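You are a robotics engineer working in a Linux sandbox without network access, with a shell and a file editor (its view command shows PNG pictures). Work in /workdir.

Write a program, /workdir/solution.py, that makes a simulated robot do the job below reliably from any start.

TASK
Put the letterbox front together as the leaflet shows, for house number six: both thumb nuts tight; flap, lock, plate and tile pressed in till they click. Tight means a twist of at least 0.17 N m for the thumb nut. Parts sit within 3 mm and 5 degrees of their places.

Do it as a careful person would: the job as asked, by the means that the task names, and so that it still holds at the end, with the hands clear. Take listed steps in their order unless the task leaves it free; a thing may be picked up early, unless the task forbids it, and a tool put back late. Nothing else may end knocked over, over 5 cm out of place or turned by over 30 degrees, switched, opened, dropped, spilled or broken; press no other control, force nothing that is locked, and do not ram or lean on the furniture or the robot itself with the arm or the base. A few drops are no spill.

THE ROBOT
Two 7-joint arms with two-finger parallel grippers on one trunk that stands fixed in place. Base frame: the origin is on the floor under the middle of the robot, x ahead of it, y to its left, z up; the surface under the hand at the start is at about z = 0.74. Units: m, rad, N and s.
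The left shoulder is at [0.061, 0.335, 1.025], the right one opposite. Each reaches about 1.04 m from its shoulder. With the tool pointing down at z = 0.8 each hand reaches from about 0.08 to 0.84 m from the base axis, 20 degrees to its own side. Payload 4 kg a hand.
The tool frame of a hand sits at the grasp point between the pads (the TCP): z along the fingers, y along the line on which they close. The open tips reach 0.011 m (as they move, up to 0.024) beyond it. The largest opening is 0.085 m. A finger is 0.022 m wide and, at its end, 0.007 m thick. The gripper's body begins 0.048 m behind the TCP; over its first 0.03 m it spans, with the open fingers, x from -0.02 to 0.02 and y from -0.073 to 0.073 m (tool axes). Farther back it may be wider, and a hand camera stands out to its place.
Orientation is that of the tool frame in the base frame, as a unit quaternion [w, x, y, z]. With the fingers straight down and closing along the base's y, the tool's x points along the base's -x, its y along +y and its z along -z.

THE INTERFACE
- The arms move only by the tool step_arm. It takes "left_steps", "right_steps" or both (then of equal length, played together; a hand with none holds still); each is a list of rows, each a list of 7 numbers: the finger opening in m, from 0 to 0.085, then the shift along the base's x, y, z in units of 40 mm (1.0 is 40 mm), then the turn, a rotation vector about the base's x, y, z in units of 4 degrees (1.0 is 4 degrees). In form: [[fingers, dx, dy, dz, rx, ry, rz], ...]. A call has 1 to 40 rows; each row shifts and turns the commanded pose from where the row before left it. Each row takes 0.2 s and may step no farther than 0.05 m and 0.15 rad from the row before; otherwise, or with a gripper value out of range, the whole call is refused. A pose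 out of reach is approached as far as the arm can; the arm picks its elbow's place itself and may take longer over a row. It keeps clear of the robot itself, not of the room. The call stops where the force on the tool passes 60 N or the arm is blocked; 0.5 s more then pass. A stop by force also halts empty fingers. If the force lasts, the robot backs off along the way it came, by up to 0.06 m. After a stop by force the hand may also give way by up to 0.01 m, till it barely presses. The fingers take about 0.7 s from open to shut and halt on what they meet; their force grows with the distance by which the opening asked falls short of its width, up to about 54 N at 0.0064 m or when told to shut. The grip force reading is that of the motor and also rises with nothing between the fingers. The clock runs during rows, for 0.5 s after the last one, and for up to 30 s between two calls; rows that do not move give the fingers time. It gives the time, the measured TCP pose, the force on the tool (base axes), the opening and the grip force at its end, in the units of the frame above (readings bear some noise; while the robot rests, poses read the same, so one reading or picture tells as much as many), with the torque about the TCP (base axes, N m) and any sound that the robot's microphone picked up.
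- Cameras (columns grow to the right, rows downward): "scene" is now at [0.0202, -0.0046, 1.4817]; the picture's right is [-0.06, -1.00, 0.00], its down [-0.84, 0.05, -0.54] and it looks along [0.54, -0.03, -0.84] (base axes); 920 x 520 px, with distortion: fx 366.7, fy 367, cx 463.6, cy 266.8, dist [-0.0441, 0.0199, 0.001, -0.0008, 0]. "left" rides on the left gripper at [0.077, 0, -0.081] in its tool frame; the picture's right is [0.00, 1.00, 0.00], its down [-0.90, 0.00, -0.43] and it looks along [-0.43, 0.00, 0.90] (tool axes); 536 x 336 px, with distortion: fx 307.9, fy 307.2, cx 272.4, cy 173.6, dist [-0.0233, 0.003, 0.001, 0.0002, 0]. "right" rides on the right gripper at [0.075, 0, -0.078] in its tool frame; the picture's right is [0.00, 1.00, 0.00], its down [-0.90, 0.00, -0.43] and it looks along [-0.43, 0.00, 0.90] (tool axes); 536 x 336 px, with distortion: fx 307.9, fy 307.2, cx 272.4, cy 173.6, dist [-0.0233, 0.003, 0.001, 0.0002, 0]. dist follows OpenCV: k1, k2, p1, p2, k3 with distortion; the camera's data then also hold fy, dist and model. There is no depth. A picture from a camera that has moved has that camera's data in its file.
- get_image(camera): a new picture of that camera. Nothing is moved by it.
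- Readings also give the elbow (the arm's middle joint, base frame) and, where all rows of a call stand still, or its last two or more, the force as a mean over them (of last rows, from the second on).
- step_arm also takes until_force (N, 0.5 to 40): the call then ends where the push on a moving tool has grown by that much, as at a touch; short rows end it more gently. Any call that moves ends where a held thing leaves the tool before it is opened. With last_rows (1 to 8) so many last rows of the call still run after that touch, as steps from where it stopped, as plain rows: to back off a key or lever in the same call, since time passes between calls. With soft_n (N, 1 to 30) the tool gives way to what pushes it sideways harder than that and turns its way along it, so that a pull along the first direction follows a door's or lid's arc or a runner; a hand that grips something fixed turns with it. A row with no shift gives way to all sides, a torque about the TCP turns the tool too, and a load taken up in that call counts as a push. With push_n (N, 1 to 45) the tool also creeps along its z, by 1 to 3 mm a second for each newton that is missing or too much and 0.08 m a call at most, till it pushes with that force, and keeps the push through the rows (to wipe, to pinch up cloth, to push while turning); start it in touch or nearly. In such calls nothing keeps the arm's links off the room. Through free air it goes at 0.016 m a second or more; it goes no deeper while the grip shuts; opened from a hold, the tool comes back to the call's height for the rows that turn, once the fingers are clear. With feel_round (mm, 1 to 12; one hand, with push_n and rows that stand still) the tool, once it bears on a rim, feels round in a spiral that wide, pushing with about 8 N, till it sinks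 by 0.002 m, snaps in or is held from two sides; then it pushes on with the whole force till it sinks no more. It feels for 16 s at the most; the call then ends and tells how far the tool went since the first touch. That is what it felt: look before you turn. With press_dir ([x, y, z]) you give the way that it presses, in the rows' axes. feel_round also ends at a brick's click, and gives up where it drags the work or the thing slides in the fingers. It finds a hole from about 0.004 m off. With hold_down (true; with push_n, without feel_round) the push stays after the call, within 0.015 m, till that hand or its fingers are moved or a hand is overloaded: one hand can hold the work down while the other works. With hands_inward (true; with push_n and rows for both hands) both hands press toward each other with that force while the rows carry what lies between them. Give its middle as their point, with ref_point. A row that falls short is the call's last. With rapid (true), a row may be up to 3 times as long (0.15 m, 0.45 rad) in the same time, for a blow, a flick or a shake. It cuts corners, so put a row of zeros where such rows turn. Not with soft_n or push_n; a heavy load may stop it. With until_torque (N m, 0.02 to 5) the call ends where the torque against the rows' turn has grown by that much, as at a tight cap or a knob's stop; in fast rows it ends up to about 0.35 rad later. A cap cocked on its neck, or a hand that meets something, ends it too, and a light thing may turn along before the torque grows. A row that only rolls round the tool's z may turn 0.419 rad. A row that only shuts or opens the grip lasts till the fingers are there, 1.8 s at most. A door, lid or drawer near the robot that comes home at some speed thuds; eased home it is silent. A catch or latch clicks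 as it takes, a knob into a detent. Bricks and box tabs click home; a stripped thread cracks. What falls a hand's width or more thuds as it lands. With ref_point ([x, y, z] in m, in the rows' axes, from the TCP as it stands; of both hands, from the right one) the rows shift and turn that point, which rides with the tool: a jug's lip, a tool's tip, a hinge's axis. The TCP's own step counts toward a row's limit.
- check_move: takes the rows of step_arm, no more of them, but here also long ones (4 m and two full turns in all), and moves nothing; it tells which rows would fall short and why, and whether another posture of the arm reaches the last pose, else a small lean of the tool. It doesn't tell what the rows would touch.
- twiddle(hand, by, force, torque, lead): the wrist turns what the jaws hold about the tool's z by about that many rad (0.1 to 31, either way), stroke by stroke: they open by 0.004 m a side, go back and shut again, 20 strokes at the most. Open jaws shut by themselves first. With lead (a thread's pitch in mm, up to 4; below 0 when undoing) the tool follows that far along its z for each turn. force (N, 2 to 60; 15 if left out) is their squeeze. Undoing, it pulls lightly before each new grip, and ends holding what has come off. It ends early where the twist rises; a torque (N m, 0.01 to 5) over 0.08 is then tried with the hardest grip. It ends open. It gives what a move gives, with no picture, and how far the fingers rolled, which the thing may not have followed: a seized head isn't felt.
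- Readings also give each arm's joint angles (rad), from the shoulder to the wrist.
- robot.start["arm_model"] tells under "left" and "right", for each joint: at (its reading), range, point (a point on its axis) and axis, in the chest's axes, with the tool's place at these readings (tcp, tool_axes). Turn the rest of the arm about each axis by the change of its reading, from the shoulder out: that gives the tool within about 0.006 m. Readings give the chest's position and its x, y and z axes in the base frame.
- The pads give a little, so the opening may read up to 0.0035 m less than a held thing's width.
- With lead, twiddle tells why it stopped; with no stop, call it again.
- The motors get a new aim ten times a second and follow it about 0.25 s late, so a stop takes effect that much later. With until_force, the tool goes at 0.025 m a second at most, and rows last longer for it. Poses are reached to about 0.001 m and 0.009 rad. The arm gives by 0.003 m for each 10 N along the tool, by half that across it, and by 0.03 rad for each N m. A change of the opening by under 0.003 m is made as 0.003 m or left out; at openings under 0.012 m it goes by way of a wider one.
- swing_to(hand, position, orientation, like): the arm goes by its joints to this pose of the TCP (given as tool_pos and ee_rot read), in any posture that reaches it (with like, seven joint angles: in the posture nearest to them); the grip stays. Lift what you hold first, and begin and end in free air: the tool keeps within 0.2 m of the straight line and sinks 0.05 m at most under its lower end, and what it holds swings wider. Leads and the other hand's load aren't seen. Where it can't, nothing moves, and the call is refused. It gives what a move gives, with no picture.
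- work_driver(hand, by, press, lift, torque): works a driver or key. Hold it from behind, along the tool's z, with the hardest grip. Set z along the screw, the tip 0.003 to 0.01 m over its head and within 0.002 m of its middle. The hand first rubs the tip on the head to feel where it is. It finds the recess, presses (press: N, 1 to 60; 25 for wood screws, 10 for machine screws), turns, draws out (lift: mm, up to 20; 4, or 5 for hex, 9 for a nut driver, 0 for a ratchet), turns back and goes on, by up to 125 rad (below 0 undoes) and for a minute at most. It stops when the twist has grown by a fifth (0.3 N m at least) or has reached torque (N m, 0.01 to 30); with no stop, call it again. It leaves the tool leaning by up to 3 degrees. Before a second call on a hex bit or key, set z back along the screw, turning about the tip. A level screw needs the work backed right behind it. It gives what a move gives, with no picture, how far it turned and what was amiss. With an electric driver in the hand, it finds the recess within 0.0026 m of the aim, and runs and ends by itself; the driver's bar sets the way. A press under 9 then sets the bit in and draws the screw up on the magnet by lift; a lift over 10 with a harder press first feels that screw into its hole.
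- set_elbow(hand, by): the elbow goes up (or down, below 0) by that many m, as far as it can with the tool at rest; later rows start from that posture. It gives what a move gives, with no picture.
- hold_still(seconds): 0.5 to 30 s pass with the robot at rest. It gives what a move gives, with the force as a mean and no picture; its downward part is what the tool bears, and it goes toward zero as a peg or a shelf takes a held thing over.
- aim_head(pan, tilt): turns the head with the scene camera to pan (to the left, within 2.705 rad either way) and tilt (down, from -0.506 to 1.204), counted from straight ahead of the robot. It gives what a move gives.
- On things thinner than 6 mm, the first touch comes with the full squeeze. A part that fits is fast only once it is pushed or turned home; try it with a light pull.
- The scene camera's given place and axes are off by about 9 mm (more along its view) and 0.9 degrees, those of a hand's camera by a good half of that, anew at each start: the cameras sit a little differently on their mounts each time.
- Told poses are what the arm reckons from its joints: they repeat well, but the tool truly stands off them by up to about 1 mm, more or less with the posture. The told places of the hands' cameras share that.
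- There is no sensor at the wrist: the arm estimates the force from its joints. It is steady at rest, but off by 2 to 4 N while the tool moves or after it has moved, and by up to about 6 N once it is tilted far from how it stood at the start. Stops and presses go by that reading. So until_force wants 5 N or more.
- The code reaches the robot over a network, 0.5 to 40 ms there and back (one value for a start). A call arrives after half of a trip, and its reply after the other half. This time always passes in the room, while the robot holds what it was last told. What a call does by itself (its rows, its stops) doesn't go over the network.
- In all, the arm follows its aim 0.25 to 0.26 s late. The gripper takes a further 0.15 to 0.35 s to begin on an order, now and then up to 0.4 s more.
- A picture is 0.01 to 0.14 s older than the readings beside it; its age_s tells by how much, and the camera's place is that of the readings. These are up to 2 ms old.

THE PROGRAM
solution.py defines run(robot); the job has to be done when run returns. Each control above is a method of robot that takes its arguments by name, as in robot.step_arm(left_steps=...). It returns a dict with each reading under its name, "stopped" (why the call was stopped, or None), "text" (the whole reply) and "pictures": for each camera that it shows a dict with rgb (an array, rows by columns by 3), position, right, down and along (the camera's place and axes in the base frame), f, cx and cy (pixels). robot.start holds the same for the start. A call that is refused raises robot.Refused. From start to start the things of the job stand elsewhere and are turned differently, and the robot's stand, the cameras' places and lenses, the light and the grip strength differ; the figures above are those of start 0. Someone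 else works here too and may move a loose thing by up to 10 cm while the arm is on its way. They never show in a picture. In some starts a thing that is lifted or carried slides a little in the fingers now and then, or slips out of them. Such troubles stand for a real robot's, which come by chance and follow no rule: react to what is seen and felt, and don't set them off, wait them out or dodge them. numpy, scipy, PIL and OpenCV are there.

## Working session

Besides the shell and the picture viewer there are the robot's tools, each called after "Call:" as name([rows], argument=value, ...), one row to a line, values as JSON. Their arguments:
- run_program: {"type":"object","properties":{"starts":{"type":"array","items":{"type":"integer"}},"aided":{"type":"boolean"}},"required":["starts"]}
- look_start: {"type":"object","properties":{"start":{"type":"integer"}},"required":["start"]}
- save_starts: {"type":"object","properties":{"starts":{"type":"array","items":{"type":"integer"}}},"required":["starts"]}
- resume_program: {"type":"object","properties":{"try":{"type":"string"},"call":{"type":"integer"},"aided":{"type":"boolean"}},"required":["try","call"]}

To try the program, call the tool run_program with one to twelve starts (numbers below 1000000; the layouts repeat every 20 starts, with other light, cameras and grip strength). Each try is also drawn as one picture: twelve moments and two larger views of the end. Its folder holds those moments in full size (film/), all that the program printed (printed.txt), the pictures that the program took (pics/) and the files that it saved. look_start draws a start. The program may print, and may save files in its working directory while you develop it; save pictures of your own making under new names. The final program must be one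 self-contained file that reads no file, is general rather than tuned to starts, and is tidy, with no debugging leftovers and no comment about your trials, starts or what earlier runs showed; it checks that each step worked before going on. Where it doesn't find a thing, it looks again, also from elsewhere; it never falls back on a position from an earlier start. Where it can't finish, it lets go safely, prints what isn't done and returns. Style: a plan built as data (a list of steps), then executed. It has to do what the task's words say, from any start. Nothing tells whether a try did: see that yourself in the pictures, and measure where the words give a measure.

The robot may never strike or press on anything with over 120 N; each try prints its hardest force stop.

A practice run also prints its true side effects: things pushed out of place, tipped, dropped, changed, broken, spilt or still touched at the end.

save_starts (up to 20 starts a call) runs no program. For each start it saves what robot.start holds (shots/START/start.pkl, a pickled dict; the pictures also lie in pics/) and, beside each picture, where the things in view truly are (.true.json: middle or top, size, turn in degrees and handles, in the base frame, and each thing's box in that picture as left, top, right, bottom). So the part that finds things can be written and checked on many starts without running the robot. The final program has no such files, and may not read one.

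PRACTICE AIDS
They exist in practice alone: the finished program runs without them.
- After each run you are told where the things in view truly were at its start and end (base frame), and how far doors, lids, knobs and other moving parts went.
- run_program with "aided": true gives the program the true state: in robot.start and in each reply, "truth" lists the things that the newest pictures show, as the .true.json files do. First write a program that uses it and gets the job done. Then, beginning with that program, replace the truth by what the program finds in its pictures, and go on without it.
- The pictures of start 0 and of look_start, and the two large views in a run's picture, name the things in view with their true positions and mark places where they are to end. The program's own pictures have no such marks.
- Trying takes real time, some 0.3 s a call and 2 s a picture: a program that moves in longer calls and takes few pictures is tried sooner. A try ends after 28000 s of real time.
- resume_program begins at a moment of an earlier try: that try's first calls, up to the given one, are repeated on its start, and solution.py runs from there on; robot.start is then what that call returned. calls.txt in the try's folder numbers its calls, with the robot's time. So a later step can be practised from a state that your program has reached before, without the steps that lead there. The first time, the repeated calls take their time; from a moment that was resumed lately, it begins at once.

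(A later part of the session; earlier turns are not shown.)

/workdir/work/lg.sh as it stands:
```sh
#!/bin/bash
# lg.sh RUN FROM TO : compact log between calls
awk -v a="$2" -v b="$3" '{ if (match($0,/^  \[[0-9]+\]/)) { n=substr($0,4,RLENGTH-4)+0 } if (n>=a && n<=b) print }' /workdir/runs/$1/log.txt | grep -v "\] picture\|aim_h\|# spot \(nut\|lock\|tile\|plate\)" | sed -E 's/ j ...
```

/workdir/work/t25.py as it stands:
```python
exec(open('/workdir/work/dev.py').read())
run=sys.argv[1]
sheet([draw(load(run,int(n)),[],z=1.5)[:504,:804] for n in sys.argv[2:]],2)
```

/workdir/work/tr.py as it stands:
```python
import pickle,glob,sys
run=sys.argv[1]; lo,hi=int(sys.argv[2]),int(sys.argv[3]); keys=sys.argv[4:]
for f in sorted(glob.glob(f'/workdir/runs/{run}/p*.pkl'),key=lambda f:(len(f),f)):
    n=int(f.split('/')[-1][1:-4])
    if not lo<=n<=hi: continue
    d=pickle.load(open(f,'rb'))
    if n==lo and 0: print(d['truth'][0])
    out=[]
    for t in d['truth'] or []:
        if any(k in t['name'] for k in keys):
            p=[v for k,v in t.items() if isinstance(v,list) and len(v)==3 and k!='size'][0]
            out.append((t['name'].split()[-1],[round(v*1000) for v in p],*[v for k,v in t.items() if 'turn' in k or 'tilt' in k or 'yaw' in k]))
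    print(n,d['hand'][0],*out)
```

View /workdir/work/a.png

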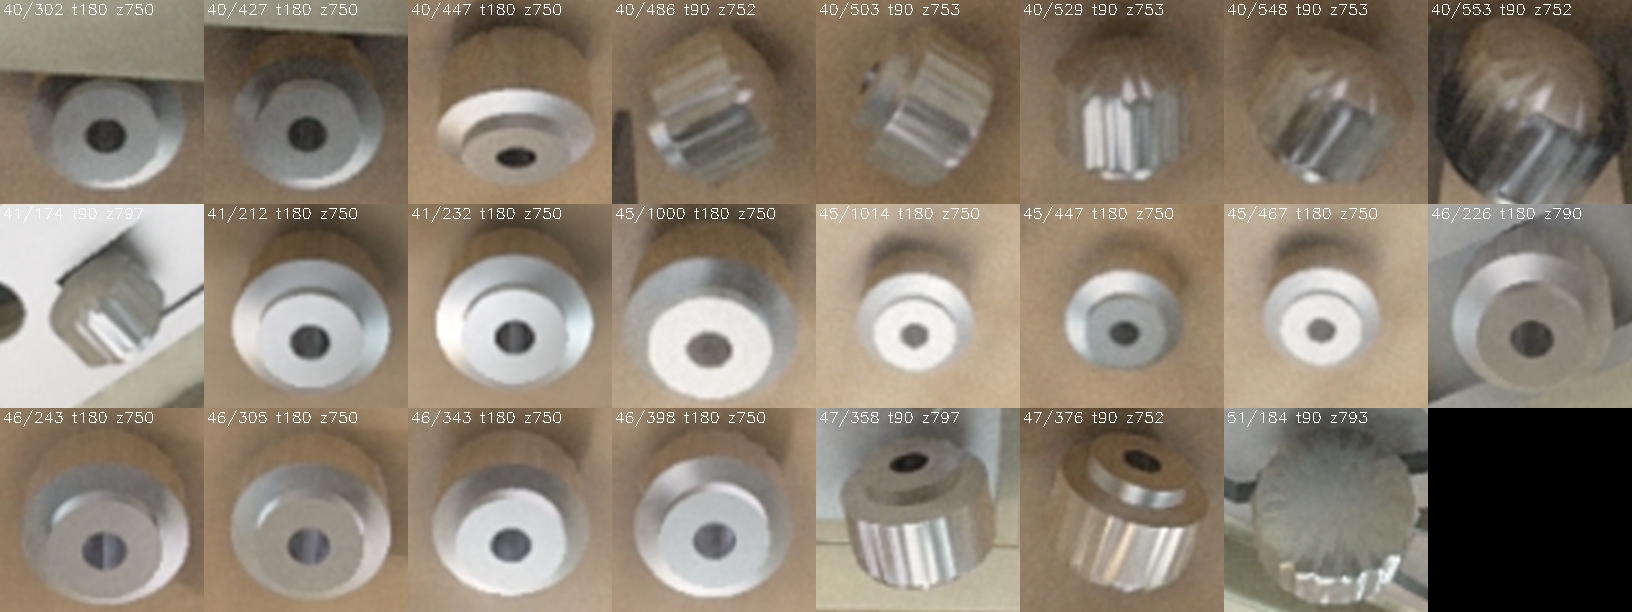

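```bash
cd /workdir && work/lg.sh 021_start46 207 345 | grep "^#" | grep -v "chose\|spot\|base\|^# frame" | cut -c1-130; echo; work/lg.sh 021_start46 305 324; echo ==40;  work/lg.sh 021_start40 229 600 | grep "^#" | grep -v "chose\|spot\|base\|^# frame\|direct\|sweep" | cut -c1-110; python3 work/tr.py 021_start40 225 600 nut | awk '{$2="";print}' | uniq -f1 | cut -c1-120
```

```text
# HOOK drop left nut 1 6 [714.9 -72.3 799.7 0.1 0.1 -5.0]
# FAILED left nut the right hand did not get there: the held thing left the tool (hook) 
# recognise nut 0 [676.4 -57.3 783.0 0.0 0.0 0.0] True 0.86 [714.9 -72.3 799.7 0.1 0.1 -5.0] 2
# recognise nut 0 [675.7 -56.5 783.1 1.4 -0.2 0.0] True 0.92 [676.4 -57.3 783.0 0.0 0.0 0.0] 1
# direct 12.92 True 0
# sight nut [677.8 -53.1 783.6 0.3 -0.2 0.1] [83.3] [83.3] 8
# recognise nut 2 [400.9 -41.1 740.0 -0.0 0.0 14.9] False 0.68 [400.5 -40.5 743.4 -0.3 0.1 14.9] 2
# recognise nut 0 [400.4 -42.1 740.0 -0.0 0.0 14.9] False 0.57 [400.9 -41.1 740.0 -0.0 0.0 14.9] 1
# direct 7.08 False 0
# sight nut [399.9 -42.4 740.0 -0.0 0.0 14.9] [50.0] [50.0] 8
# gripped nut [400.2 -42.1 740.1 -0.0 0.0 14.9] 0.66 offset [0.8 0.5 -0.6 0.1 0.2 0.4]
# landed 9.09 [0.0 -0.3 9.1 0.1 -0.1 -150.0]
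# felt 9.29 [-3.2 -0.9 9.3 0.8 -0.2 -150.4]
# landed 8.99 [-0.6 0.3 9.0 -0.1 -0.1 -150.0]
# felt 8.99 [-4.2 -0.4 9.0 0.0 -0.2 -150.9]
# landed 9.19 [-0.3 -0.1 9.2 -0.1 -0.2 -149.8]
# felt 9.19 [-3.0 -0.2 9.2 0.3 -0.4 -150.2]
# FAILED left nut the nut does not go in 
# recognise nut 2 [399.9 -46.3 741.3 0.8 1.1 -0.0] True 0.99 [401.4 -44.6 740.0 0.0 0.0 -0.0] 2
# recognise nut 0 [399.9 -46.5 743.2 1.1 1.7 -0.0] True 0.98 [399.9 -46.3 741.3 0.8 1.1 -0.0] 1
# direct 6.74 True 0
# sight nut [399.9 -43.3 743.6 0.3 0.0 0.1] [100.0] [100.0] 8
# recognise nut 0 [400.8 -40.0 744.8 -1.0 0.2 0.7] True 0.98 [400.4 -40.0 743.6 -0.2 0.1 0.7] 2
# recognise nut 0 [401.1 -39.4 744.9 -0.8 0.2 0.6] True 0.98 [400.8 -40.0 744.8 -1.0 0.2 0.7] 1
# direct 6.70 True 0
# sight nut [401.6 -43.3 743.2 0.0 -0.1 0.7] [100.0] [100.0] 8
# recognise nut 0 [399.1 -40.3 744.4 1.4 1.9 -0.2] True 0.98 [399.7 -40.3 743.2 0.5 -0.1 -0.2] 2
# recognise nut 0 [399.7 -40.6 744.2 1.0 1.3 -0.2] True 0.98 [399.1 -40.3 744.4 1.4 1.9 -0.2] 1
# direct 6.70 True 0
# sight nut [399.9 -40.5 743.5 0.4 -0.3 -0.2] [100.0] [100.0] 8

# sight nut [399.9 -43.3 743.6 0.3 0.0 0.1] [100.0] [100.0] 8
[306] 630.2 r  [400.5 -43.8 796.5 -0.1 0.2 -119.9] F [0.6, 0.6, -1.2] w 38.5 
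[307] 632.5 r UF [399.6 -44.5 773.5 -0.1 0.2 -119.9] F [0.8, -0.5, 0.1] w 38.5 
[308] 633.5 r  [399.8 -43.4 774.6 -0.1 0.2 -120.4] F [0.9, -0.7, -0.1] w 38.5 
[309] 634.6 r  [399.8 -43.4 774.6 -0.1 0.2 -120.4] F [0.9, -0.5, 0.0] w 24.8 
[310] 635.7 r  [399.9 -43.4 803.9 -0.1 0.2 -120.4] F [0.3, 0.5, -2.2] w 24.8 
[311] 637.6 r  [400.0 -40.0 800.9 -0.1 0.2 -119.9] F [0.0, -0.7, -1.7] w 24.8 
[312] 640.4 r UF [400.3 -39.8 774.6 0.1 -0.3 -119.7] F [0.9, 0.4, 1.2] w 24.8 ["stopped in row 12 (right hand): touch
[313] 641.5 r  [400.3 -39.8 774.6 0.1 -0.3 -119.7] F [1.1, 0.6, 1.0] w 33.5 
[314] 642.9 r  [400.4 -40.2 819.7 0.1 -0.2 -119.9] F [1.2, 1.4, -1.3] w 33.5 
# chose right 1.30 [(18, 517, 56)]
[316] 645.9 r  [417.1 -9.5 900.4 -0.1 0.2 -119.7] F [0.4, 0.7, -2.1] w 85.3 
# recognise nut 0 [400.8 -40.0 744.8 -1.0 0.2 0.7] True 0.98 [400.4 -40.0 743.6 -0.2 0.1 0.7] 2
# chose right 1.26 [(18, 504, 50)]
[319] 650.4 r  [417.6 -9.4 859.2 0.1 -0.2 -119.9] F [1.8, 0.6, -0.7] w 85.3 
# recognise nut 0 [401.1 -39.4 744.9 -0.8 0.2 0.6] True 0.98 [400.8 -40.0 744.8 -1.0 0.2 0.7] 1
# direct 6.70 True 0
# chose right 2.43 [(-70, 463, 40), (-70, 459, 35), (-71, 460, 40), (-71, 453, 33)]
[322] 660.5 r  [401.7 -38.2 804.1 0.7 0.2 151.0] F [1.6, 0.3, 0.1] w 38.0 
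# sight nut [401.6 -43.3 743.2 0.0 -0.1 0.7] [100.0] [100.0] 8
[324] 661.6 r  [401.1 -43.4 796.3 -0.1 -0.0 150.7] F [1.2, 0.7, 0.3] w 38.0 
==40
# HOOK drop left nut 2 6 [504.4 67.7 801.3 0.2 0.0 26.6]
# FAILED left nut the right hand did not get there: the held thing left the tool (hook) 
# recognise nut 0 [539.0 69.1 780.7 1.5 34.5 -0.4] True 0.27 [504.4 67.7 801.3 0.2 0.0 26.6] 2
# recognise nut 1 [147.9 -503.5 740.0 0.0 0.0 -135.8] False 0.33 [128.1 -533.5 766.0 0.0 0.0 -0.0] 2
# recognise nut 1 [189.2 -421.3 740.0 -0.0 -0.0 155.8] False 0.67 [165.2 -461.0 766.0 0.0 0.0 -0.0] 2
# recognise nut 0 [183.6 -419.4 740.0 0.0 -0.0 0.0] False 0.43 [189.2 -421.3 740.0 -0.0 -0.0 155.8] 1
# recognise nut 1 [153.5 -448.1 740.0 -0.0 -0.0 0.5] False 0.46 [150.2 -425.3 766.0 0.0 0.0 -0.0] 2
# recognise nut 1 [153.4 -447.6 739.5 -0.3 0.7 0.5] True 0.45 [153.5 -448.1 740.0 -0.0 -0.0 0.5] 1
# recognise nut 0 [429.6 -189.3 740.0 0.0 0.0 0.0] False 0.84 [427.0 -189.0 740.0 0.0 0.0 -0.0] 2
# recognise nut 0 [429.3 -189.2 740.0 -0.0 0.0 0.0] False 0.88 [429.6 -189.3 740.0 0.0 0.0 0.0] 1
# sight nut [429.3 -189.0 739.9 0.0 0.0 0.1] [100.0] [100.0] 8
# gripped nut [430.1 -188.9 739.9 0.0 0.0 0.0] 0.61 offset [-0.6 -0.3 -0.8 0.1 0.4 0.2]
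# FAILED left nut the right hand did not get there: stopped in row 8 (right hand): the held thing left the too
# recognise nut 0 [470.5 -39.2 779.1 -2.2 -27.6 -0.7] True 0.26 [480.6 -18.4 812.9 -0.3 0.5 17.8] 2
# recognise nut 0 [422.5 -71.6 740.0 -0.0 0.0 0.0] False 0.84 [426.8 -71.1 766.0 0.0 0.0 -0.0] 2
# recognise nut 0 [422.9 -71.6 740.0 -0.0 0.0 -0.0] False 0.83 [422.5 -71.6 740.0 -0.0 0.0 0.0] 1
# sight nut [421.8 -70.9 740.0 -0.0 0.0 0.0] [62.5] [62.5] 8
# gripped nut [422.3 -71.8 740.0 -0.0 0.0 -0.0] 0.53 offset [-0.0 0.5 -0.3 0.4 -0.0 -0.1]
# landed 9.01 [0.2 -0.6 9.0 -0.1 -0.1 90.1]
# felt 8.90 [2.8 1.6 8.9 0.6 -0.4 89.2]
# landed 8.91 [-0.2 0.4 8.9 -0.0 0.1 90.0]
# felt 8.71 [3.0 1.4 8.7 0.4 -0.6 89.0]
# landed 8.51 [-0.0 -0.1 8.5 0.1 -0.1 90.1]
# felt 8.71 [3.2 1.0 8.7 0.4 -0.7 89.1]
# FAILED left nut the nut does not go in 
# recognise nut 0 [421.7 -73.4 739.5 -0.4 -3.9 -0.0] True 0.78 [414.6 -71.3 740.0 0.0 0.0 -0.0] 2
# recognise nut 0 [419.0 -74.1 740.0 0.0 -0.0 -0.0] False 0.81 [421.7 -73.4 739.5 -0.4 -3.9 -0.0] 1
# sight nut [418.7 -73.5 740.0 0.0 -0.0 0.0] [64.6] [64.6] 8
# gripped nut [419.0 -74.0 740.0 0.0 -0.0 -0.0] 0.64 offset [-0.0 0.4 -0.0 -0.1 0.0 -0.1]
# landed 8.82 [-0.6 -0.1 8.8 -0.0 0.1 90.2]
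# felt 8.83 [2.6 1.4 8.8 0.4 -0.8 89.0]
# landed 8.82 [-0.2 -0.1 8.8 0.1 0.0 90.0]
# felt 8.83 [2.7 1.0 8.8 0.2 -0.3 89.0]
# landed 8.73 [-0.3 0.6 8.7 -0.1 -0.1 90.2]
# felt 8.83 [2.7 1.5 8.8 0.2 -0.3 88.9]
# FAILED left nut the nut does not go in 
# recognise nut 0 [416.2 -75.7 740.7 1.8 2.6 -0.1] True 0.78 [414.4 -74.2 740.0 0.0 0.0 -0.0] 2
# recognise nut 0 [417.6 -76.5 739.6 -0.1 -1.4 -0.0] True 0.76 [416.2 -75.7 740.7 1.8 2.6 -0.1] 1
# sight nut [417.0 -76.2 742.3 -0.7 1.4 -0.1] [97.9] [97.9] 8
# recognise nut 2 [359.6 -80.1 740.0 0.0 0.0 -0.1] False 0.75 [359.4 -79.9 744.4 -0.1 -0.2 -0.1] 2
# recognise nut 2 [359.9 -80.3 740.0 0.0 0.0 -0.1] False 0.68 [359.6 -80.1 740.0 0.0 0.0 -0.1] 1
# sight nut [361.2 -83.8 740.0 0.0 0.0 -0.1] [70.8] [70.8] 8
# recognise nut 1 [359.1 -122.4 740.0 0.0 0.0 -30.0] False 0.59 [367.8 -124.6 757.6 -46.7 -81.1 -30.1] 2
# recognise nut 1 [359.3 -121.6 740.0 0.0 -0.0 30.4] False 0.56 [359.1 -122.4 740.0 0.0 0.0 -30.0] 1
# sight nut [360.9 -120.5 740.0 0.0 -0.0 30.3] [29.2] [29.2] 8
# FAILED left nut the nut is not where it was 
# recognise nut 1 [358.3 -119.5 740.1 -0.0 -2.9 44.9] True 0.60 [366.8 -119.4 740.0 0.0 0.0 -0.0] 2
# recognise nut 0 [366.5 -125.1 739.5 1.6 -3.2 0.0] True 0.61 [358.3 -119.5 740.1 -0.0 -2.9 44.9] 1
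# sight nut [365.8 -118.0 739.7 3.2 -2.5 0.1] [52.1] [52.1] 8
# recognise nut 0 [361.8 -120.1 738.1 2.1 0.5 0.4] True 0.72 [360.1 -119.8 739.4 0.3 -0.2 0.4] 2
# recognise nut 0 [355.2 -123.0 739.5 2.1 -0.3 -0.0] True 0.70 [361.8 -120.1 738.1 2.1 0.5 0.4] 1
# sight nut [358.4 -115.8 739.2 3.8 0.3 -0.0] [70.8] [70.8] 8
# FAILED left nut the right hand did not get clear: stopped in row 3 (right hand): the held thing left the too
# recognise nut 0 [353.6 -123.2 738.8 -0.6 -3.8 -0.0] True 0.60 [360.5 -122.4 740.0 0.0 0.0 -0.0] 2
# recognise nut 0 [366.3 -132.1 739.1 -1.6 -5.0 -0.1] True 0.60 [353.6 -123.2 738.8 -0.6 -3.8 -0.0] 1
# sight nut [363.1 -133.3 739.0 0.2 -5.0 0.1] [54.2] [54.2] 8
# recognise nut 0 [351.9 -112.3 740.3 0.6 0.6 -0.0] True 0.66 [360.4 -119.3 738.5 -0.1 -0.2 -0.1] 2
# recognise nut 0 [348.6 -111.5 740.0 -0.0 -0.0 0.0] False 0.65 [351.9 -112.3 740.3 0.6 0.6 -0.0] 1
# sight nut [347.8 -110.8 740.0 -0.0 -0.0 0.0] [50.0] [50.0] 8
# gripped nut [347.5 -111.1 740.0 -0.0 -0.0 0.0] 0.43 offset [-0.9 0.3 -0.1 -0.1 -0.2 0.1]
# landed 8.72 [-0.3 -0.0 8.7 0.1 0.1 89.8]
# felt 8.71 [2.9 1.7 8.7 0.5 -0.5 88.9]
# landed 8.72 [-0.1 -0.7 8.7 -0.0 -0.1 89.8]
# felt 8.71 [3.0 0.9 8.7 0.4 -0.7 88.7]
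# landed 8.61 [-0.2 -0.4 8.6 0.0 -0.2 90.0]
# felt 8.51 [3.6 0.7 8.5 0.2 -0.6 89.1]
# FAILED left nut the nut does not go in 
225  ('nut', [429, -189, 750], -31.0, 0) ('nut', [420, -267, 750], -100.0, 0)
228  ('nut', [429, -189, 750], -31.0, 0) ('nut', [504, 69, 834], -73.0, 1)
236  ('nut', [429, -189, 750], -31.0, 0) ('nut', [114, -2042, 13], 81.0, 90)
239  ('nut', [429, -189, 750], -31.0, 0)
254  ('nut', [429, -189, 750], -31.0, 0) ('nut', [95, -2162, 13], -99.0, 90)
257  ('nut', [429, -189, 750], -31.0, 0)
278  ('nut', [430, -189, 750], -31.0, 1)
287  ('nut', [422, -70, 750], 172.0, 180)
307  ('nut', [422, -71, 750], 171.0, 180)
310  ('nut', [506, 69, 834], 167.0, 179)
312  ('nut', [506, 68, 811], 167.0, 180)
317  ('nut', [505, 68, 802], 167.0, 180)
321  ('nut', [502, 66, 830], 168.0, 179)
323  ('nut', [502, 66, 805], 168.0, 179)
328  ('nut', [505, 68, 802], 167.0, 180)
332  ('nut', [502, 66, 829], 167.0, 179)
334  ('nut', [502, 67, 806], 168.0, 179)
339  ('nut', [505, 68, 802], 166.0, 180)
352  ('nut', [419, -73, 750], 170.0, 180)
370  ('nut', [419, -74, 750], 169.0, 179)
373  ('nut', [506, 69, 835], 166.0, 179)
375  ('nut', [505, 68, 811], 166.0, 179)
380  ('nut', [505, 68, 802], 166.0, 179)
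384  ('nut', [501, 66, 829], 166.0, 180)
386  ('nut', [501, 67, 806], 167.0, 180)
391  ('nut', [505, 68, 802], 165.0, 179)
395  ('nut', [501, 66, 829], 166.0, 180)
397  ('nut', [501, 66, 805], 167.0, 180)
402  ('nut', [505, 68, 802], 165.0, 180)
415  ('nut', [416, -76, 750], 170.0, 180)
441  ('nut', [359, -79, 750], 166.0, 180)
458  ('nut', [359, -120, 752], -120.0, 90)
497  ('nut', [355, -122, 753], -122.0, 90)
517  ('nut', [353, -124, 753], -118.0, 90)
542  ('nut', [349, -112, 753], -119.0, 90)
553  ('nut', [350, -111, 752], -120.0, 90)
556  ('nut', [507, 69, 837], -123.0, 90)
558  ('nut', [507, 68, 813], -123.0, 90)
563  ('nut', [507, 68, 804], -124.0, 90)
567  ('nut', [504, 67, 831], -123.0, 90)
569  ('nut', [503, 67, 807], -123.0, 91)
574  ('nut', [506, 67, 804], -124.0, 90)
578  ('nut', [503, 66, 832], -123.0, 91)
580  ('nut', [503, 67, 808], -123.0, 91)
585  ('nut', [506, 68, 804], -124.0, 90)
```

```bash
cd /workdir && ls runs | sed 's/_.*//' | sort | uniq -c | tail -12 | tr '\n' ' '; echo; for d in runs/01[5-9]_* runs/02*_*; do n=$(grep -c "STEP" $d/log.txt); grep -B1 "^# FAILED.*\(held thing\|slipped\)" $d/log.txt | grep -v hook | grep "FAILED" | awk -v d=$d -v n=$n '{s=$3; if(s=="left"||s=="right")s="nut"; r=""; for(i=1;i<NF;i++) if($i=="row") r=$(i+1); printf "%s:%s@%s ", substr(d,6), s, r}' ; done | sed 's/_start/./g'; echo; echo slides; grep -B1 "# SLID" runs/019*/log.txt runs/02*/log.txt | grep -v "^--" | sed 's/runs.//; s/_start/./; s/.log.txt.# /:/' | awk '/held/{k=$1" "$2} /SLID/{printf "%s %s; ",k,$2}' | sed 's/:held//g'
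```

```text
      1 010       1 011       1 012       1 013       1 014      10 015       1 016       4 017      12 018      10 019      10 020      10 021 
017.30:panel@4 018.47:flap@3 018.49:panel@16 019.43:panel@3 019.49:panel@16 019.55:panel@6 019.56:panel@7 020.53:hatch@3 020.53:panel@3 020.53:lock@3 020.56:hatch@3 020.56:panel@7 020.59:lock@10 021.40:flap@9 021.40:nut@8 021.40:nut@3 021.47:nut@10 
slides
019.49 hatch -4.72; 019.56 hatch -3.95; 020.49 hatch -4.49; 020.56 panel -5.43; 020.56 plate -3.04; 020.56 plate 2.67; 020.59 plate 2.25; 020.59 tile 2.71; 021.40 flap -5.14; 021.46 flap 3.41; grep: runs/015_start20/log.txt: No such file or directory
grep: runs/015_start20/log.txt: No such file or directory
grep: runs/015_start21/log.txt: No such file or directory
grep: runs/015_start21/log.txt: No such file or directory
grep: runs/015_start22/log.txt: No such file or directory
grep: runs/015_start22/log.txt: No such file or directory
grep: runs/015_start23/log.txt: No such file or directory
grep: runs/015_start23/log.txt: No such file or directory
grep: runs/015_start24/log.txt: No such file or directory
grep: runs/015_start24/log.txt: No such file or directory
grep: runs/015_start25/log.txt: No such file or directory
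grep: runs/015_start25/log.txt: No such file or directory
grep: runs/015_start26/log.txt: No such file or directory
grep: runs/015_start26/log.txt: No such file or directory
grep: runs/015_start27/log.txt: No such file or directory
grep: runs/015_start27/log.txt: No such file or directory
grep: runs/015_start28/log.txt: No such file or directory
grep: runs/015_start28/log.txt: No such file or directory
grep: runs/015_start29/log.txt: No such file or directory
grep: runs/015_start29/log.txt: No such file or directory
```

```bash
cd /workdir && work/lg.sh 021_start48 113 205 150 | grep -v "chose\|swing\|# spot\|^# frame\|w 85" ; python3 work/tr.py 021_start48 113 205 face rest | awk '{$2="";print}' | uniq -f1 | cut -c1-120; python3 work/t25.py 021_start48 $(ls runs/021_start48 | grep "^p1[2-4].*pkl" | sed 's/p//; s/.pkl//' | tail -4)
```

```text
[113] 212.7 l  [399.8 42.7 829.5 0.1 -0.1 37.8] F [0.1, 3.3, 1.0] w 68.4 
# HOOK drop panel 9 20 [399.3 43.2 817.2 -0.1 -0.0 -142.5]
# FAILED panel the left hand did not get there: the held thing left the tool (hook) 
[114] 214.2 l  [399.6 42.5 829.5 0.1 -0.1 37.7] F [-0.2, 3.2, 1.2] w 0.0 
[115] 215.4 l  [399.6 42.5 829.5 0.1 -0.1 37.7] F [-0.1, 3.2, 1.1] w 10.1 
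[116] 216.5 l  [400.0 42.1 889.6 -0.0 -0.1 37.7] F [-0.5, 2.5, 1.0] w 10.1 
[117] 224.2 l  [301.0 480.6 1078.3 0.2 0.0 -90.2] F [-0.6, -0.3, 0.9] w 10.1 
# recognise panel 0 [373.3 75.4 741.1 0.4 0.4 -160.8] True 1.20 [372.0 73.3 752.0 0.0 0.0 20.0] 2
# recognise panel 0 [372.8 75.5 740.1 0.0 -0.0 -160.7] False 1.40 [373.3 75.4 741.1 0.4 0.4 -160.8] 1
# direct 40.00 False 0
# drag panel [-12.5 21.7 0.0] 14.83 [371.9 75.2 748.1]
[131] 282.5 r  [371.7 74.8 791.8 -0.2 0.1 -60.3] F [0.6, 0.0, 1.0] w 0.0 
[132] 284.9 r UF [371.6 75.0 771.7 -0.2 0.1 -60.3] F [-0.2, 0.3, 1.7] w 0.0 ["stopped in row 9 (right hand): touch
[133] 287.5 r {'push_n': 8, 'press_dir': [0, 0, -1]} [360.7 95.7 771.5 -0.1 -0.2 -60.3] F [2.7, -3.1, 6.4] w 0.0 
[134] 288.8 r  [359.0 96.6 813.2 0.0 0.2 -60.3] F [0.6, 0.3, 0.7] w 0.0 
# recognise panel 0 [363.0 94.1 741.8 -1.2 -0.3 -159.3] True 1.35 [360.3 97.1 752.5 -0.0 0.0 -160.7] 2
# recognise panel 0 [363.1 93.3 740.0 -0.0 -0.0 -159.2] False 1.41 [363.0 94.1 741.8 -1.2 -0.3 -159.3] 1
# direct 40.00 False 0
[144] 327.6 l  [353.0 89.8 791.5 -0.0 30.2 -159.2] F [-0.9, 1.8, -0.4] w 70.9 
# sight panel [362.3 93.3 740.1 -0.0 -0.0 -159.9] [90.9] [90.9] 8
[146] 328.6 l  [353.4 89.7 785.7 -0.0 30.1 -159.7] F [-1.3, 2.6, -0.6] w 70.9 
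[147] 330.8 l UF [353.5 89.6 770.8 -0.3 29.8 -160.0] F [-2.4, 1.1, 0.9] w 70.9 ["stopped in row 8 (left hand): touch
# FAILED panel the fingers met something over the panel 
[148] 331.9 l  [353.5 89.9 770.7 -0.2 29.8 -159.9] F [-2.3, 2.2, -0.9] w 80.6 
[149] 333.0 l  [353.6 89.6 830.9 -0.1 29.8 -159.9] F [-3.7, 2.3, 1.0] w 80.6 
[150] 338.1 l  [300.0 480.6 1080.1 -0.0 -0.2 -89.8] F [0.0, -0.5, 0.5] w 80.6 
# recognise panel 0 [363.6 93.7 740.1 0.0 -0.0 -159.2] False 1.30 [360.1 91.1 752.0 0.0 0.0 20.0] 2
# recognise panel 0 [363.4 93.5 740.0 -0.0 -0.0 -159.3] False 1.44 [363.6 93.7 740.1 0.0 -0.0 -159.2] 1
# direct 40.00 False 1
[166] 393.6 l  [353.9 89.8 790.7 -0.2 30.3 -159.2] F [-1.5, 0.4, 1.4] w 69.8 
# sight panel [362.5 93.3 739.9 -0.0 -0.0 -159.8] [82.7] [82.7] 8
[168] 394.7 l  [353.8 88.9 785.9 0.3 29.7 -160.1] F [-1.3, 1.6, -1.5] w 69.8 
[169] 396.8 l UF [354.1 89.6 770.9 -0.4 29.8 -160.0] F [-1.7, 1.9, 0.9] w 69.8 ["stopped in row 8 (left hand): touch
# FAILED panel the fingers met something over the panel 
[170] 397.9 l  [354.1 89.8 770.8 -0.3 30.3 -160.0] F [0.0, 2.5, -1.1] w 79.9 
[171] 399.1 l  [354.1 90.7 831.0 -0.2 30.3 -159.9] F [-2.7, 1.9, -1.1] w 79.9 
[172] 404.0 l  [299.0 479.2 1080.2 0.1 -0.4 -90.0] F [0.8, 1.3, 1.6] w 79.9 
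# recognise panel 0 [363.9 93.1 741.4 0.5 0.7 -159.4] True 1.21 [359.9 91.2 752.0 0.0 0.0 20.0] 2
# recognise panel 0 [363.4 93.4 739.9 -0.0 -0.0 -159.2] False 1.44 [363.9 93.1 741.4 0.5 0.7 -159.4] 1
# direct 40.00 False 2
# drag panel [-25.0 0.0 0.0] 23.80 [362.4 93.1 747.9]
[186] 454.8 r  [361.0 92.3 792.2 -0.0 0.3 -60.1] F [0.5, -0.5, 0.0] w 0.0 
[187] 457.2 r UF [362.1 92.7 771.6 -0.0 0.3 -60.1] F [1.4, 0.6, 1.6] w 0.0 ["stopped in row 10 (right hand): touch
[188] 459.7 r {'push_n': 8, 'press_dir': [0, 0, -1]} [339.1 94.1 771.6 0.3 -0.2 -59.8] F [3.1, 0.3, 7.3] w 0.0 
[189] 461.1 r  [336.9 93.1 812.9 0.3 -0.2 -59.8] F [0.0, 0.4, -0.2] w 0.0 
# recognise panel 0 [341.0 98.3 748.0 -3.5 2.5 -157.6] True 1.04 [338.4 93.4 752.5 -0.0 0.0 -159.2] 2
# recognise panel 0 [340.6 94.0 739.6 -0.5 -0.4 -159.7] True 1.30 [341.0 98.3 748.0 -3.5 2.5 -157.6] 1
# direct 7.56 True 0
[199] 503.8 l  [341.6 94.1 789.1 -0.7 -0.5 -159.6] F [0.6, 1.6, 0.9] w 69.8 
# sight panel [341.0 94.0 740.2 0.4 -0.6 -159.6] [94.1] [94.1] 8
[201] 504.9 l  [341.3 94.4 782.8 0.3 -0.8 -159.5] F [-0.7, 2.4, 2.2] w 69.8 
[202] 506.9 l UF [341.0 94.2 768.2 0.2 -0.7 -159.5] F [-2.1, 1.1, 4.3] w 69.8 ["stopped in row 8 (left hand): touch
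[203] 507.9 l  [341.1 94.6 772.9 0.5 -0.7 -159.5] F [-1.5, 2.4, 1.7] w 69.8 
[204] 509.4 l  [341.3 94.6 772.9 0.5 -0.3 -159.5] F [-1.9, 1.3, 2.0] w 0.0 
# FAILED panel the fingers did not close on the panel 
[205] 510.5 l  [341.3 94.5 772.9 0.5 -0.3 -159.5] F [-1.8, 1.3, 2.2] w 10.1 
120  ('panel', [373, 76, 744], -161.0, 0)
126  ('panel', [373, 76, 744], -161.0, 0) ('rest', [334, 176, 746], -64.0, 0)
137  ('panel', [363, 94, 744], -160.0, 0) ('rest', [330, 189, 746], -68.0, 0)
153  ('panel', [363, 94, 744], -160.0, 0)
159  ('panel', [363, 94, 744], -160.0, 0) ('rest', [330, 189, 746], -68.0, 0)
175  ('panel', [363, 94, 744], -160.0, 0)
181  ('panel', [363, 94, 744], -160.0, 0) ('rest', [330, 189, 746], -68.0, 0)
192  ('panel', [341, 95, 744], -159.0, 0) ('rest', [324, 195, 746], -70.0, 0)
```

View /workdir/work/a.png

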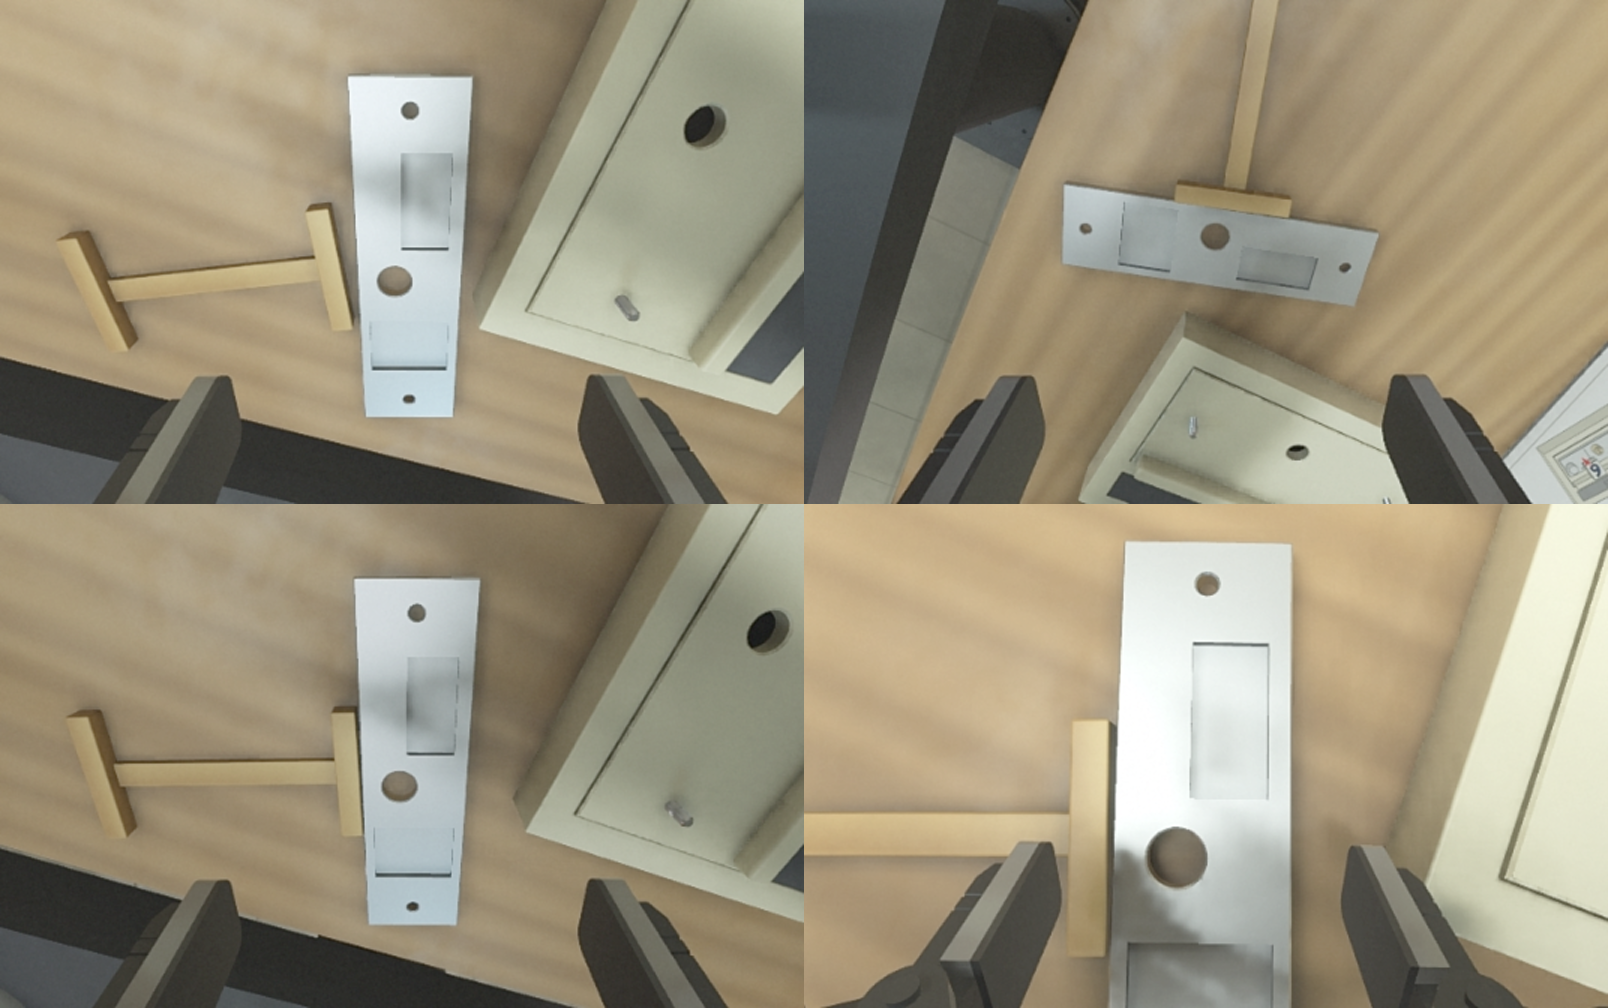

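```bash
cd /workdir && work/lg.sh 021_start45 73 310 120 | grep "^#\|UF" | grep -v "chose\|# spot\|^# frame\|base\|held" | sed 's/ F .*w/ w/'; python3 work/tr.py 021_start45 73 310 hatch | awk '{$2="";print}' | uniq -f1 | cut -c1-120 | tr '\n' ';'; echo; echo == 41;  work/lg.sh 021_start41 60 130 120 | grep "^# \(land\|felt\|confirm\|STEP\|before\)"; python3 work/tr.py 021_start41 60 130 hatch | awk '{$2="";print}' | uniq -f1 | cut -c1-120 | tr '\n' ';'
```

```text
# HOOK drop hatch 15 16 [419.1 18.6 825.3 0.1 0.2 -90.2]
# recognise hatch 0 [318.9 352.2 761.5 -0.3 1.5 110.2] True 0.27 [350.3 377.2 740.0 0.0 0.0 115.0] 2
# recognise hatch 0 [420.6 27.9 773.3 6.8 -12.5 -85.4] True 0.53 [419.1 18.6 825.3 0.1 0.2 -90.2] 2
# recognise hatch 0 [459.5 71.7 775.0 -0.0 0.0 90.0] True 0.76 [420.6 27.9 773.3 6.8 -12.5 -85.4] 1
# direct 6.84 True 0
# sight hatch [453.5 74.7 775.5 -3.3 -4.4 93.0] [49.4] [49.4] 8
[97] 251.3 l UF [409.6 70.5 807.9 -3.2 -4.6 93.0] w 26.6 
# FAILED hatch the fingers did not close on the hatch 
# recognise hatch 0 [328.8 335.9 740.0 0.0 -0.0 165.6] False 0.46 [347.2 377.1 740.0 0.0 0.0 115.0] 2
# recognise hatch 0 [311.9 350.8 740.0 -0.0 -0.0 127.3] False 0.31 [328.8 335.9 740.0 0.0 -0.0 165.6] 1
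# recognise hatch 0 [424.3 13.4 773.4 -0.4 4.0 -94.9] True 0.75 [453.5 74.7 775.5 -3.3 -4.4 93.0] 2
# recognise hatch 0 [428.7 15.5 774.9 0.1 0.1 -94.5] True 1.29 [424.3 13.4 773.4 -0.4 4.0 -94.9] 1
# direct 6.32 True 1
# drag hatch [-12.5 21.7 0.0] 26.33 [428.7 15.5 783.6]
[123] 345.9 l UF [428.9 14.8 807.8 0.0 0.4 119.9] w 9 (left hand): touch
# recognise hatch 0 [417.1 35.1 771.6 1.9 1.8 -92.3] True 1.04 [416.2 37.1 774.0 0.0 0.0 -94.5] 2
# recognise hatch 0 [419.5 34.6 774.3 -0.1 0.3 -91.3] True 1.20 [417.1 35.1 771.6 1.9 1.8 -92.3] 1
# direct 6.58 True 0
# sight hatch [418.6 34.0 775.2 1.0 0.2 -91.2] [88.3] [88.3] 8
[136] 399.3 l UF [458.5 35.2 807.8 1.1 -0.4 -91.3] w 26.6 
[143] 410.1 l UF [410.9 279.4 795.1 0.1 -0.1 -165.1] w 5 (left hand): touch
# recognise hatch 0 [401.2 321.1 740.0 0.0 -0.0 -166.1] False 0.69 [399.4 319.9 761.8 0.3 -0.1 -164.8] 2
# recognise hatch 0 [365.9 304.9 740.0 -0.0 -0.0 16.5] False 0.56 [401.2 321.1 740.0 0.0 -0.0 -166.1] 1
# direct 6.24 False 0
# sight hatch [366.9 313.1 740.1 -0.0 -0.0 13.3] [41.7] [41.7] 8
[156] 436.0 l UF [356.5 354.4 793.8 0.0 0.2 -166.8] w 3 (left hand): touch
# FAILED hatch the fingers met something over the hatch 
# recognise hatch 0 [347.1 368.3 742.7 -1.9 3.5 109.2] True 0.65 [413.2 335.1 740.0 0.0 0.0 10.0] 2
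# recognise hatch 0 [359.5 403.8 740.0 -0.0 0.0 19.5] False 0.47 [347.1 368.3 742.7 -1.9 3.5 109.2] 1
# recognise hatch 0 [310.6 349.8 741.3 1.3 2.5 108.7] True 0.78 [366.9 313.1 740.1 -0.0 -0.0 13.3] 2
# recognise hatch 0 [333.0 334.3 740.1 2.0 1.1 172.2] True 0.49 [310.6 349.8 741.3 1.3 2.5 108.7] 1
# recognise hatch 0 [396.1 316.5 742.2 0.4 0.1 167.9] True 0.71 [391.9 319.0 766.0 0.0 0.0 -0.0] 2
# recognise hatch 0 [383.3 326.1 756.6 -0.1 8.6 130.9] True 0.60 [396.1 316.5 742.2 0.4 0.1 167.9] 1
# direct 7.84 True 1
# drag hatch [25.0 0.0 0.0] 26.33 [383.7 325.6 765.5]
[186] 528.4 l UF [384.0 325.5 795.3 -0.1 -0.1 -150.2] w 7 (left hand): touch
# recognise hatch 0 [430.8 324.8 747.9 -2.8 2.0 -163.1] True 1.02 [408.3 326.1 740.0 0.0 0.0 130.9] 2
# recognise hatch 0 [430.0 324.3 751.8 -2.6 -2.1 -164.0] True 0.92 [430.8 324.8 747.9 -2.8 2.0 -163.1] 1
# direct 6.34 True 0
# sight hatch [430.9 324.0 754.2 -0.4 -7.2 -162.7] [87.6] [87.6] 8
[199] 565.3 l UF [447.3 285.0 787.0 -0.5 -7.1 -162.6] w 26.3 
[203] 572.2 l UF [440.4 278.0 793.5 -0.2 -0.3 180.0] w 6 (left hand): touch
# recognise hatch 0 [440.5 318.7 754.6 2.6 -5.8 179.8] True 1.22 [440.2 320.1 759.5 -0.2 -0.4 179.8] 2
# recognise hatch 0 [440.4 318.8 754.4 2.3 -6.0 179.8] True 1.37 [440.5 318.7 754.6 2.6 -5.8 179.8] 1
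# direct 6.46 True 0
# sight hatch [440.2 318.9 754.2 1.7 -6.2 179.7] [90.6] [90.6] 8
[216] 608.4 l UF [443.2 277.4 789.5 1.6 -6.5 179.6] w 27.4 
[223] 617.4 l UF [439.7 277.7 793.6 -0.1 -0.1 179.8] w 6 (left hand): touch
# recognise hatch 0 [436.5 318.0 757.6 1.1 -1.9 178.5] True 0.92 [438.9 320.2 760.2 -0.3 -0.3 179.8] 2
# recognise hatch 0 [439.1 318.9 754.4 2.5 -6.2 179.6] True 1.23 [436.5 318.0 757.6 1.1 -1.9 178.5] 1
# direct 6.46 True 0
# sight hatch [439.4 318.6 755.1 3.0 -6.2 179.7] [94.8] [94.8] 8
[236] 653.7 l UF [443.3 278.8 790.7 3.1 -6.4 179.5] w 27.4 
[241] 660.8 l UF [439.6 277.6 795.2 -0.3 -0.1 179.8] w 6 (left hand): touch
# recognise hatch 0 [439.5 318.7 754.0 2.7 -6.3 179.5] True 1.21 [439.7 319.5 761.8 -0.4 -0.4 179.5] 2
# recognise hatch 0 [439.3 318.8 754.0 2.4 -6.5 179.5] True 1.37 [439.5 318.7 754.0 2.7 -6.3 179.5] 1
# direct 6.46 True 0
# sight hatch [439.0 318.4 754.2 1.6 -6.2 179.4] [94.9] [94.9] 8
[254] 696.5 l UF [442.3 277.2 788.9 1.6 -6.5 179.4] w 26.6 
[258] 702.8 l UF [439.5 277.7 793.4 -0.1 -0.3 179.8] w 6 (left hand): touch
# recognise hatch 0 [440.6 319.3 755.1 2.5 -5.7 -179.9] True 1.32 [439.6 319.8 759.7 -0.1 -0.1 179.7] 2
# recognise hatch 0 [440.2 319.4 753.9 2.3 -6.5 -179.8] True 1.37 [440.6 319.3 755.1 2.5 -5.7 -179.9] 1
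# direct 6.46 True 0
# sight hatch [440.4 319.1 754.9 2.6 -6.2 -179.9] [96.6] [96.6] 8
[271] 738.4 l UF [444.2 278.9 790.0 2.6 -6.2 179.8] w 27.4 
[275] 744.8 l UF [440.0 277.7 795.0 -0.2 0.0 -180.0] w 6 (left hand): touch
# recognise hatch 0 [440.5 319.2 754.8 2.4 -5.7 179.6] True 1.20 [440.1 319.5 761.6 -0.2 0.5 -179.8] 2
# recognise hatch 0 [440.1 319.2 754.0 2.1 -6.4 179.7] True 1.36 [440.5 319.2 754.8 2.4 -5.7 179.6] 1
# FAILED hatch no hand can take the hatch to its place 
# recognise hatch 0 [440.3 319.1 754.2 2.4 -5.7 179.7] True 1.26 [440.4 326.2 740.0 0.0 0.0 5.0] 2
# recognise hatch 0 [440.5 319.0 754.0 2.1 -6.2 179.7] True 1.37 [440.3 319.1 754.2 2.4 -5.7 179.7] 1
# direct 6.46 True 0
# sight hatch [440.5 319.1 754.9 2.6 -6.2 179.7] [93.2] [93.2] 8
[302] 819.8 l UF [444.2 278.8 790.1 2.5 -6.3 179.7] w 26.6 
[306] 829.9 l UF [477.9 359.3 775.6 0.0 0.0 89.8] w 12 (left hand): touch
80  ('hatch', [421, 18, 787], -89.0, 0);105  ('hatch', [427, 15, 787], -94.0, 0);128  ('hatch', [417, 34, 787], -91.0, 0);148  ('hatch', [402, 319, 770], -165.0, 9);162  ('hatch', [405, 323, 770], -165.0, 9);191  ('hatch', [432, 325, 767], -162.0, 7);208  ('hatch', [441, 319, 767], 180.0, 7);228  ('hatch', [440, 319, 767], 180.0, 7);246  ('hatch', [440, 319, 767], 179.0, 7);263  ('hatch', [441, 319, 767], -180.0, 7);280  ('hatch', [441, 319, 766], 180.0, 7);
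== 41
# confirm flap [0.8 -0.6 0.1 -0.0 0.0 -0.1] 0.62 2.81 0.96 None
# STEP hatch
# landed 4.46 [-0.1 -0.2 4.5 -0.0 0.7 -0.1]
# felt -0.12 [2.9 1.1 -0.1 1.2 -1.2 0.2]
# confirm hatch [0.7 -0.8 0.1 -0.0 -0.0 -0.1] 0.74 2.50 0.10 0.86
# STEP panel
# landed 16.90 [0.2 0.0 16.9 -0.2 -0.1 -0.0]
# before wiggle 10.03 [-0.2 0.2 10.0 -0.1 -3.0 -0.7]
# felt 8.22 [-1.1 1.3 8.2 0.1 -2.6 -0.9]
# confirm panel [-1.5 -0.4 0.2 0.0 0.0 0.1] 0.93 1.76 0.31 0.85
# STEP left nut
62  ('hatch', [639, 276, 753], -76.0, 0);79  ('hatch', [494, -106, 838], 69.0, 0);81  ('hatch', [516, -45, 795], 69.0, 0);85  ('hatch', [516, -45, 782], 69.0, 2);91  ('hatch', [516, -43, 779], 70.0, 0);
```

```bash
cd /workdir && python3 work/tr.py 021_start41 91 830 hatch face | awk '{$2="";print}' | uniq -f1 | cut -c1-120 | head -8;  work/lg.sh 021_start41 145 195 120 | grep "^#\|UF" | grep -v "chose\|# spot\|^# frame\|base\|held" | sed 's/ F .*w/ w/'; echo == 43;  work/lg.sh 021_start43 190 460 120 | grep "^# \(STEP\|land\|felt\|keyw\|push\|FAIL\|grip\|sight\)" | sed -n '/STEP lock/,$p' | head -24; python3 work/tr.py 021_start43 190 460 lock | awk '{$2="";print}' | uniq -f1 | cut -c1-120 | tr '\n' ';'
```

```text
91  ('hatch', [516, -43, 779], 70.0, 0) ('panel', [441, 237, 756], -80.0, 0)
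108  ('hatch', [516, -43, 779], 70.0, 0) ('panel', [442, 238, 756], -80.0, 0)
111  ('hatch', [516, -43, 779], 70.0, 0) ('panel', [551, 13, 829], 69.0, 0)
113  ('hatch', [516, -43, 779], 70.0, 0) ('panel', [529, -48, 805], 69.0, 0)
117  ('hatch', [516, -43, 779], 70.0, 0) ('panel', [529, -47, 796], 69.0, 0)
124  ('hatch', [516, -43, 779], 70.0, 0) ('panel', [528, -48, 780], 70.0, 0)
153  ('hatch', [516, -44, 782], 69.0, 2) ('panel', [528, -49, 783], 69.0, 2)
# HOOK drop left nut 1 6 [497.4 -128.1 801.1 0.1 0.3 9.5]
# recognise nut 1 [511.1 -138.7 783.0 -0.0 0.0 69.6] True 0.50 [497.4 -128.1 801.1 0.1 0.3 9.5] 2
# recognise nut 0 [503.2 -155.8 780.6 25.8 -10.5 2.4] True 0.46 [511.1 -138.7 783.0 -0.0 0.0 69.6] 1
# recognise nut 1 [424.1 -115.5 781.8 35.4 2.8 -112.9] True 0.53 [458.0 -105.5 766.0 0.0 0.0 -0.0] 2
# recognise nut 1 [423.3 -116.3 784.0 34.8 3.8 -112.8] True 0.47 [424.1 -115.5 781.8 35.4 2.8 -112.9] 1
# recognise nut 0 [508.2 -72.3 782.2 -2.9 1.9 0.1] True 0.68 [484.0 -102.5 766.0 0.0 0.0 -0.0] 2
# recognise nut 1 [513.2 -67.8 783.4 0.4 -2.0 160.1] True 0.63 [508.2 -72.3 782.2 -2.9 1.9 0.1] 1
# direct 40.00 True 0
# sight nut [514.4 -69.7 782.6 0.0 3.2 160.9] [60.4] [60.4] 8
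[179] 347.0 r UF [497.6 -63.6 810.8 -0.1 47.8 161.0] w 9 (right hand): touch
[183] 358.0 r UF [647.5 -92.3 767.7 0.3 -45.0 120.0] w 13 (right hand): touch
# recognise nut 2 [640.4 -80.0 740.0 0.0 0.0 0.0] False 0.68 [632.1 -67.0 751.4 0.3 -89.8 120.1] 2
# recognise nut 1 [640.0 -82.3 740.0 0.0 -0.0 -70.1] False 0.58 [640.4 -80.0 740.0 0.0 0.0 0.0] 1
# direct 40.00 False 0
# sight nut [640.0 -81.9 740.0 -0.0 0.0 -70.1] [37.5] [37.5] 8
# FAILED left nut the nut is not where it was 
== 43
# STEP lock
# sight lock [600.8 -168.3 740.0 -0.0 -0.0 -165.8] [57.4 45.9 72.6 44.8] [64.2 58.4 82.5 58.4] 24
# sight lock [599.5 -168.5 740.0 0.0 -0.0 -163.2] [77.2] [77.2] 8
# sight lock [599.8 -170.9 740.0 -0.0 -0.0 134.2] [83.3] [83.3] 8
# gripped lock [600.2 -171.4 740.0 -0.0 -0.0 134.2] 0.83 offset [-1.0 -0.0 -0.6 0.1 0.0 -0.0]
# FAILED lock the right hand did not get there: the held thing left the tool (hook) 
# sight lock [638.2 -217.1 740.1 -0.0 0.0 0.3] [93.9] [93.9] 8
# sight lock [642.8 -239.7 740.0 0.0 0.0 119.9] [81.8] [81.8] 8
# gripped lock [642.6 -239.4 740.0 -0.0 -0.0 119.9] 0.70 offset [0.0 -0.1 -1.0 -0.2 -0.2 -0.0]
# landed 11.27 [-0.7 0.3 11.3 -0.1 0.3 -29.9]
# keyway -56.74 0.55
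# keyway -4.09 0.53
# keyway -1.90 0.53
# pushed -0.30 [-5.1 -5.7 24.6] -7.50 0
# FAILED lock the lock did not click 
# FAILED lock Shape(edges=[], bodies=[array([[ 11.25,   0.  ,  16.5 ],
# FAILED lock Shape(edges=[], bodies=[array([[ 11.25,   0.  ,  16.5 ],
# FAILED lock Shape(edges=[], bodies=[array([[ 11.25,   0.  ,  16.5 ],
# FAILED lock Shape(edges=[], bodies=[array([[ 11.25,   0.  ,  16.5 ],
# FAILED lock Shape(edges=[], bodies=[array([[ 11.25,   0.  ,  16.5 ],
192  ('barrel', [601, -170, 751], -160.0, 77) ('block', [560, 540, 760], -90.0, 0);199  ('barrel', [601, -170, 751], -160.0, 77);327  ('barrel', [600, -172, 751], 172.0, 77);339  ('barrel', [600, -172, 751], 179.0, 78);348  ('barrel', [639, -220, 754], -73.0, 180);375  ('barrel', [643, -240, 752], 30.0, 90);385  ('barrel', [642, -240, 751], 30.0, 90);388  ('barrel', [535, 72, 839], 117.0, 13);390  ('barrel', [538, 71, 808], 118.0, 12);395  ('barrel', [540, 70, 793], 117.0, 12);413  ('barrel', [537, 71, 794], 176.0, 2);424  ('barrel', [537, 70, 795], 178.0, 3);
```

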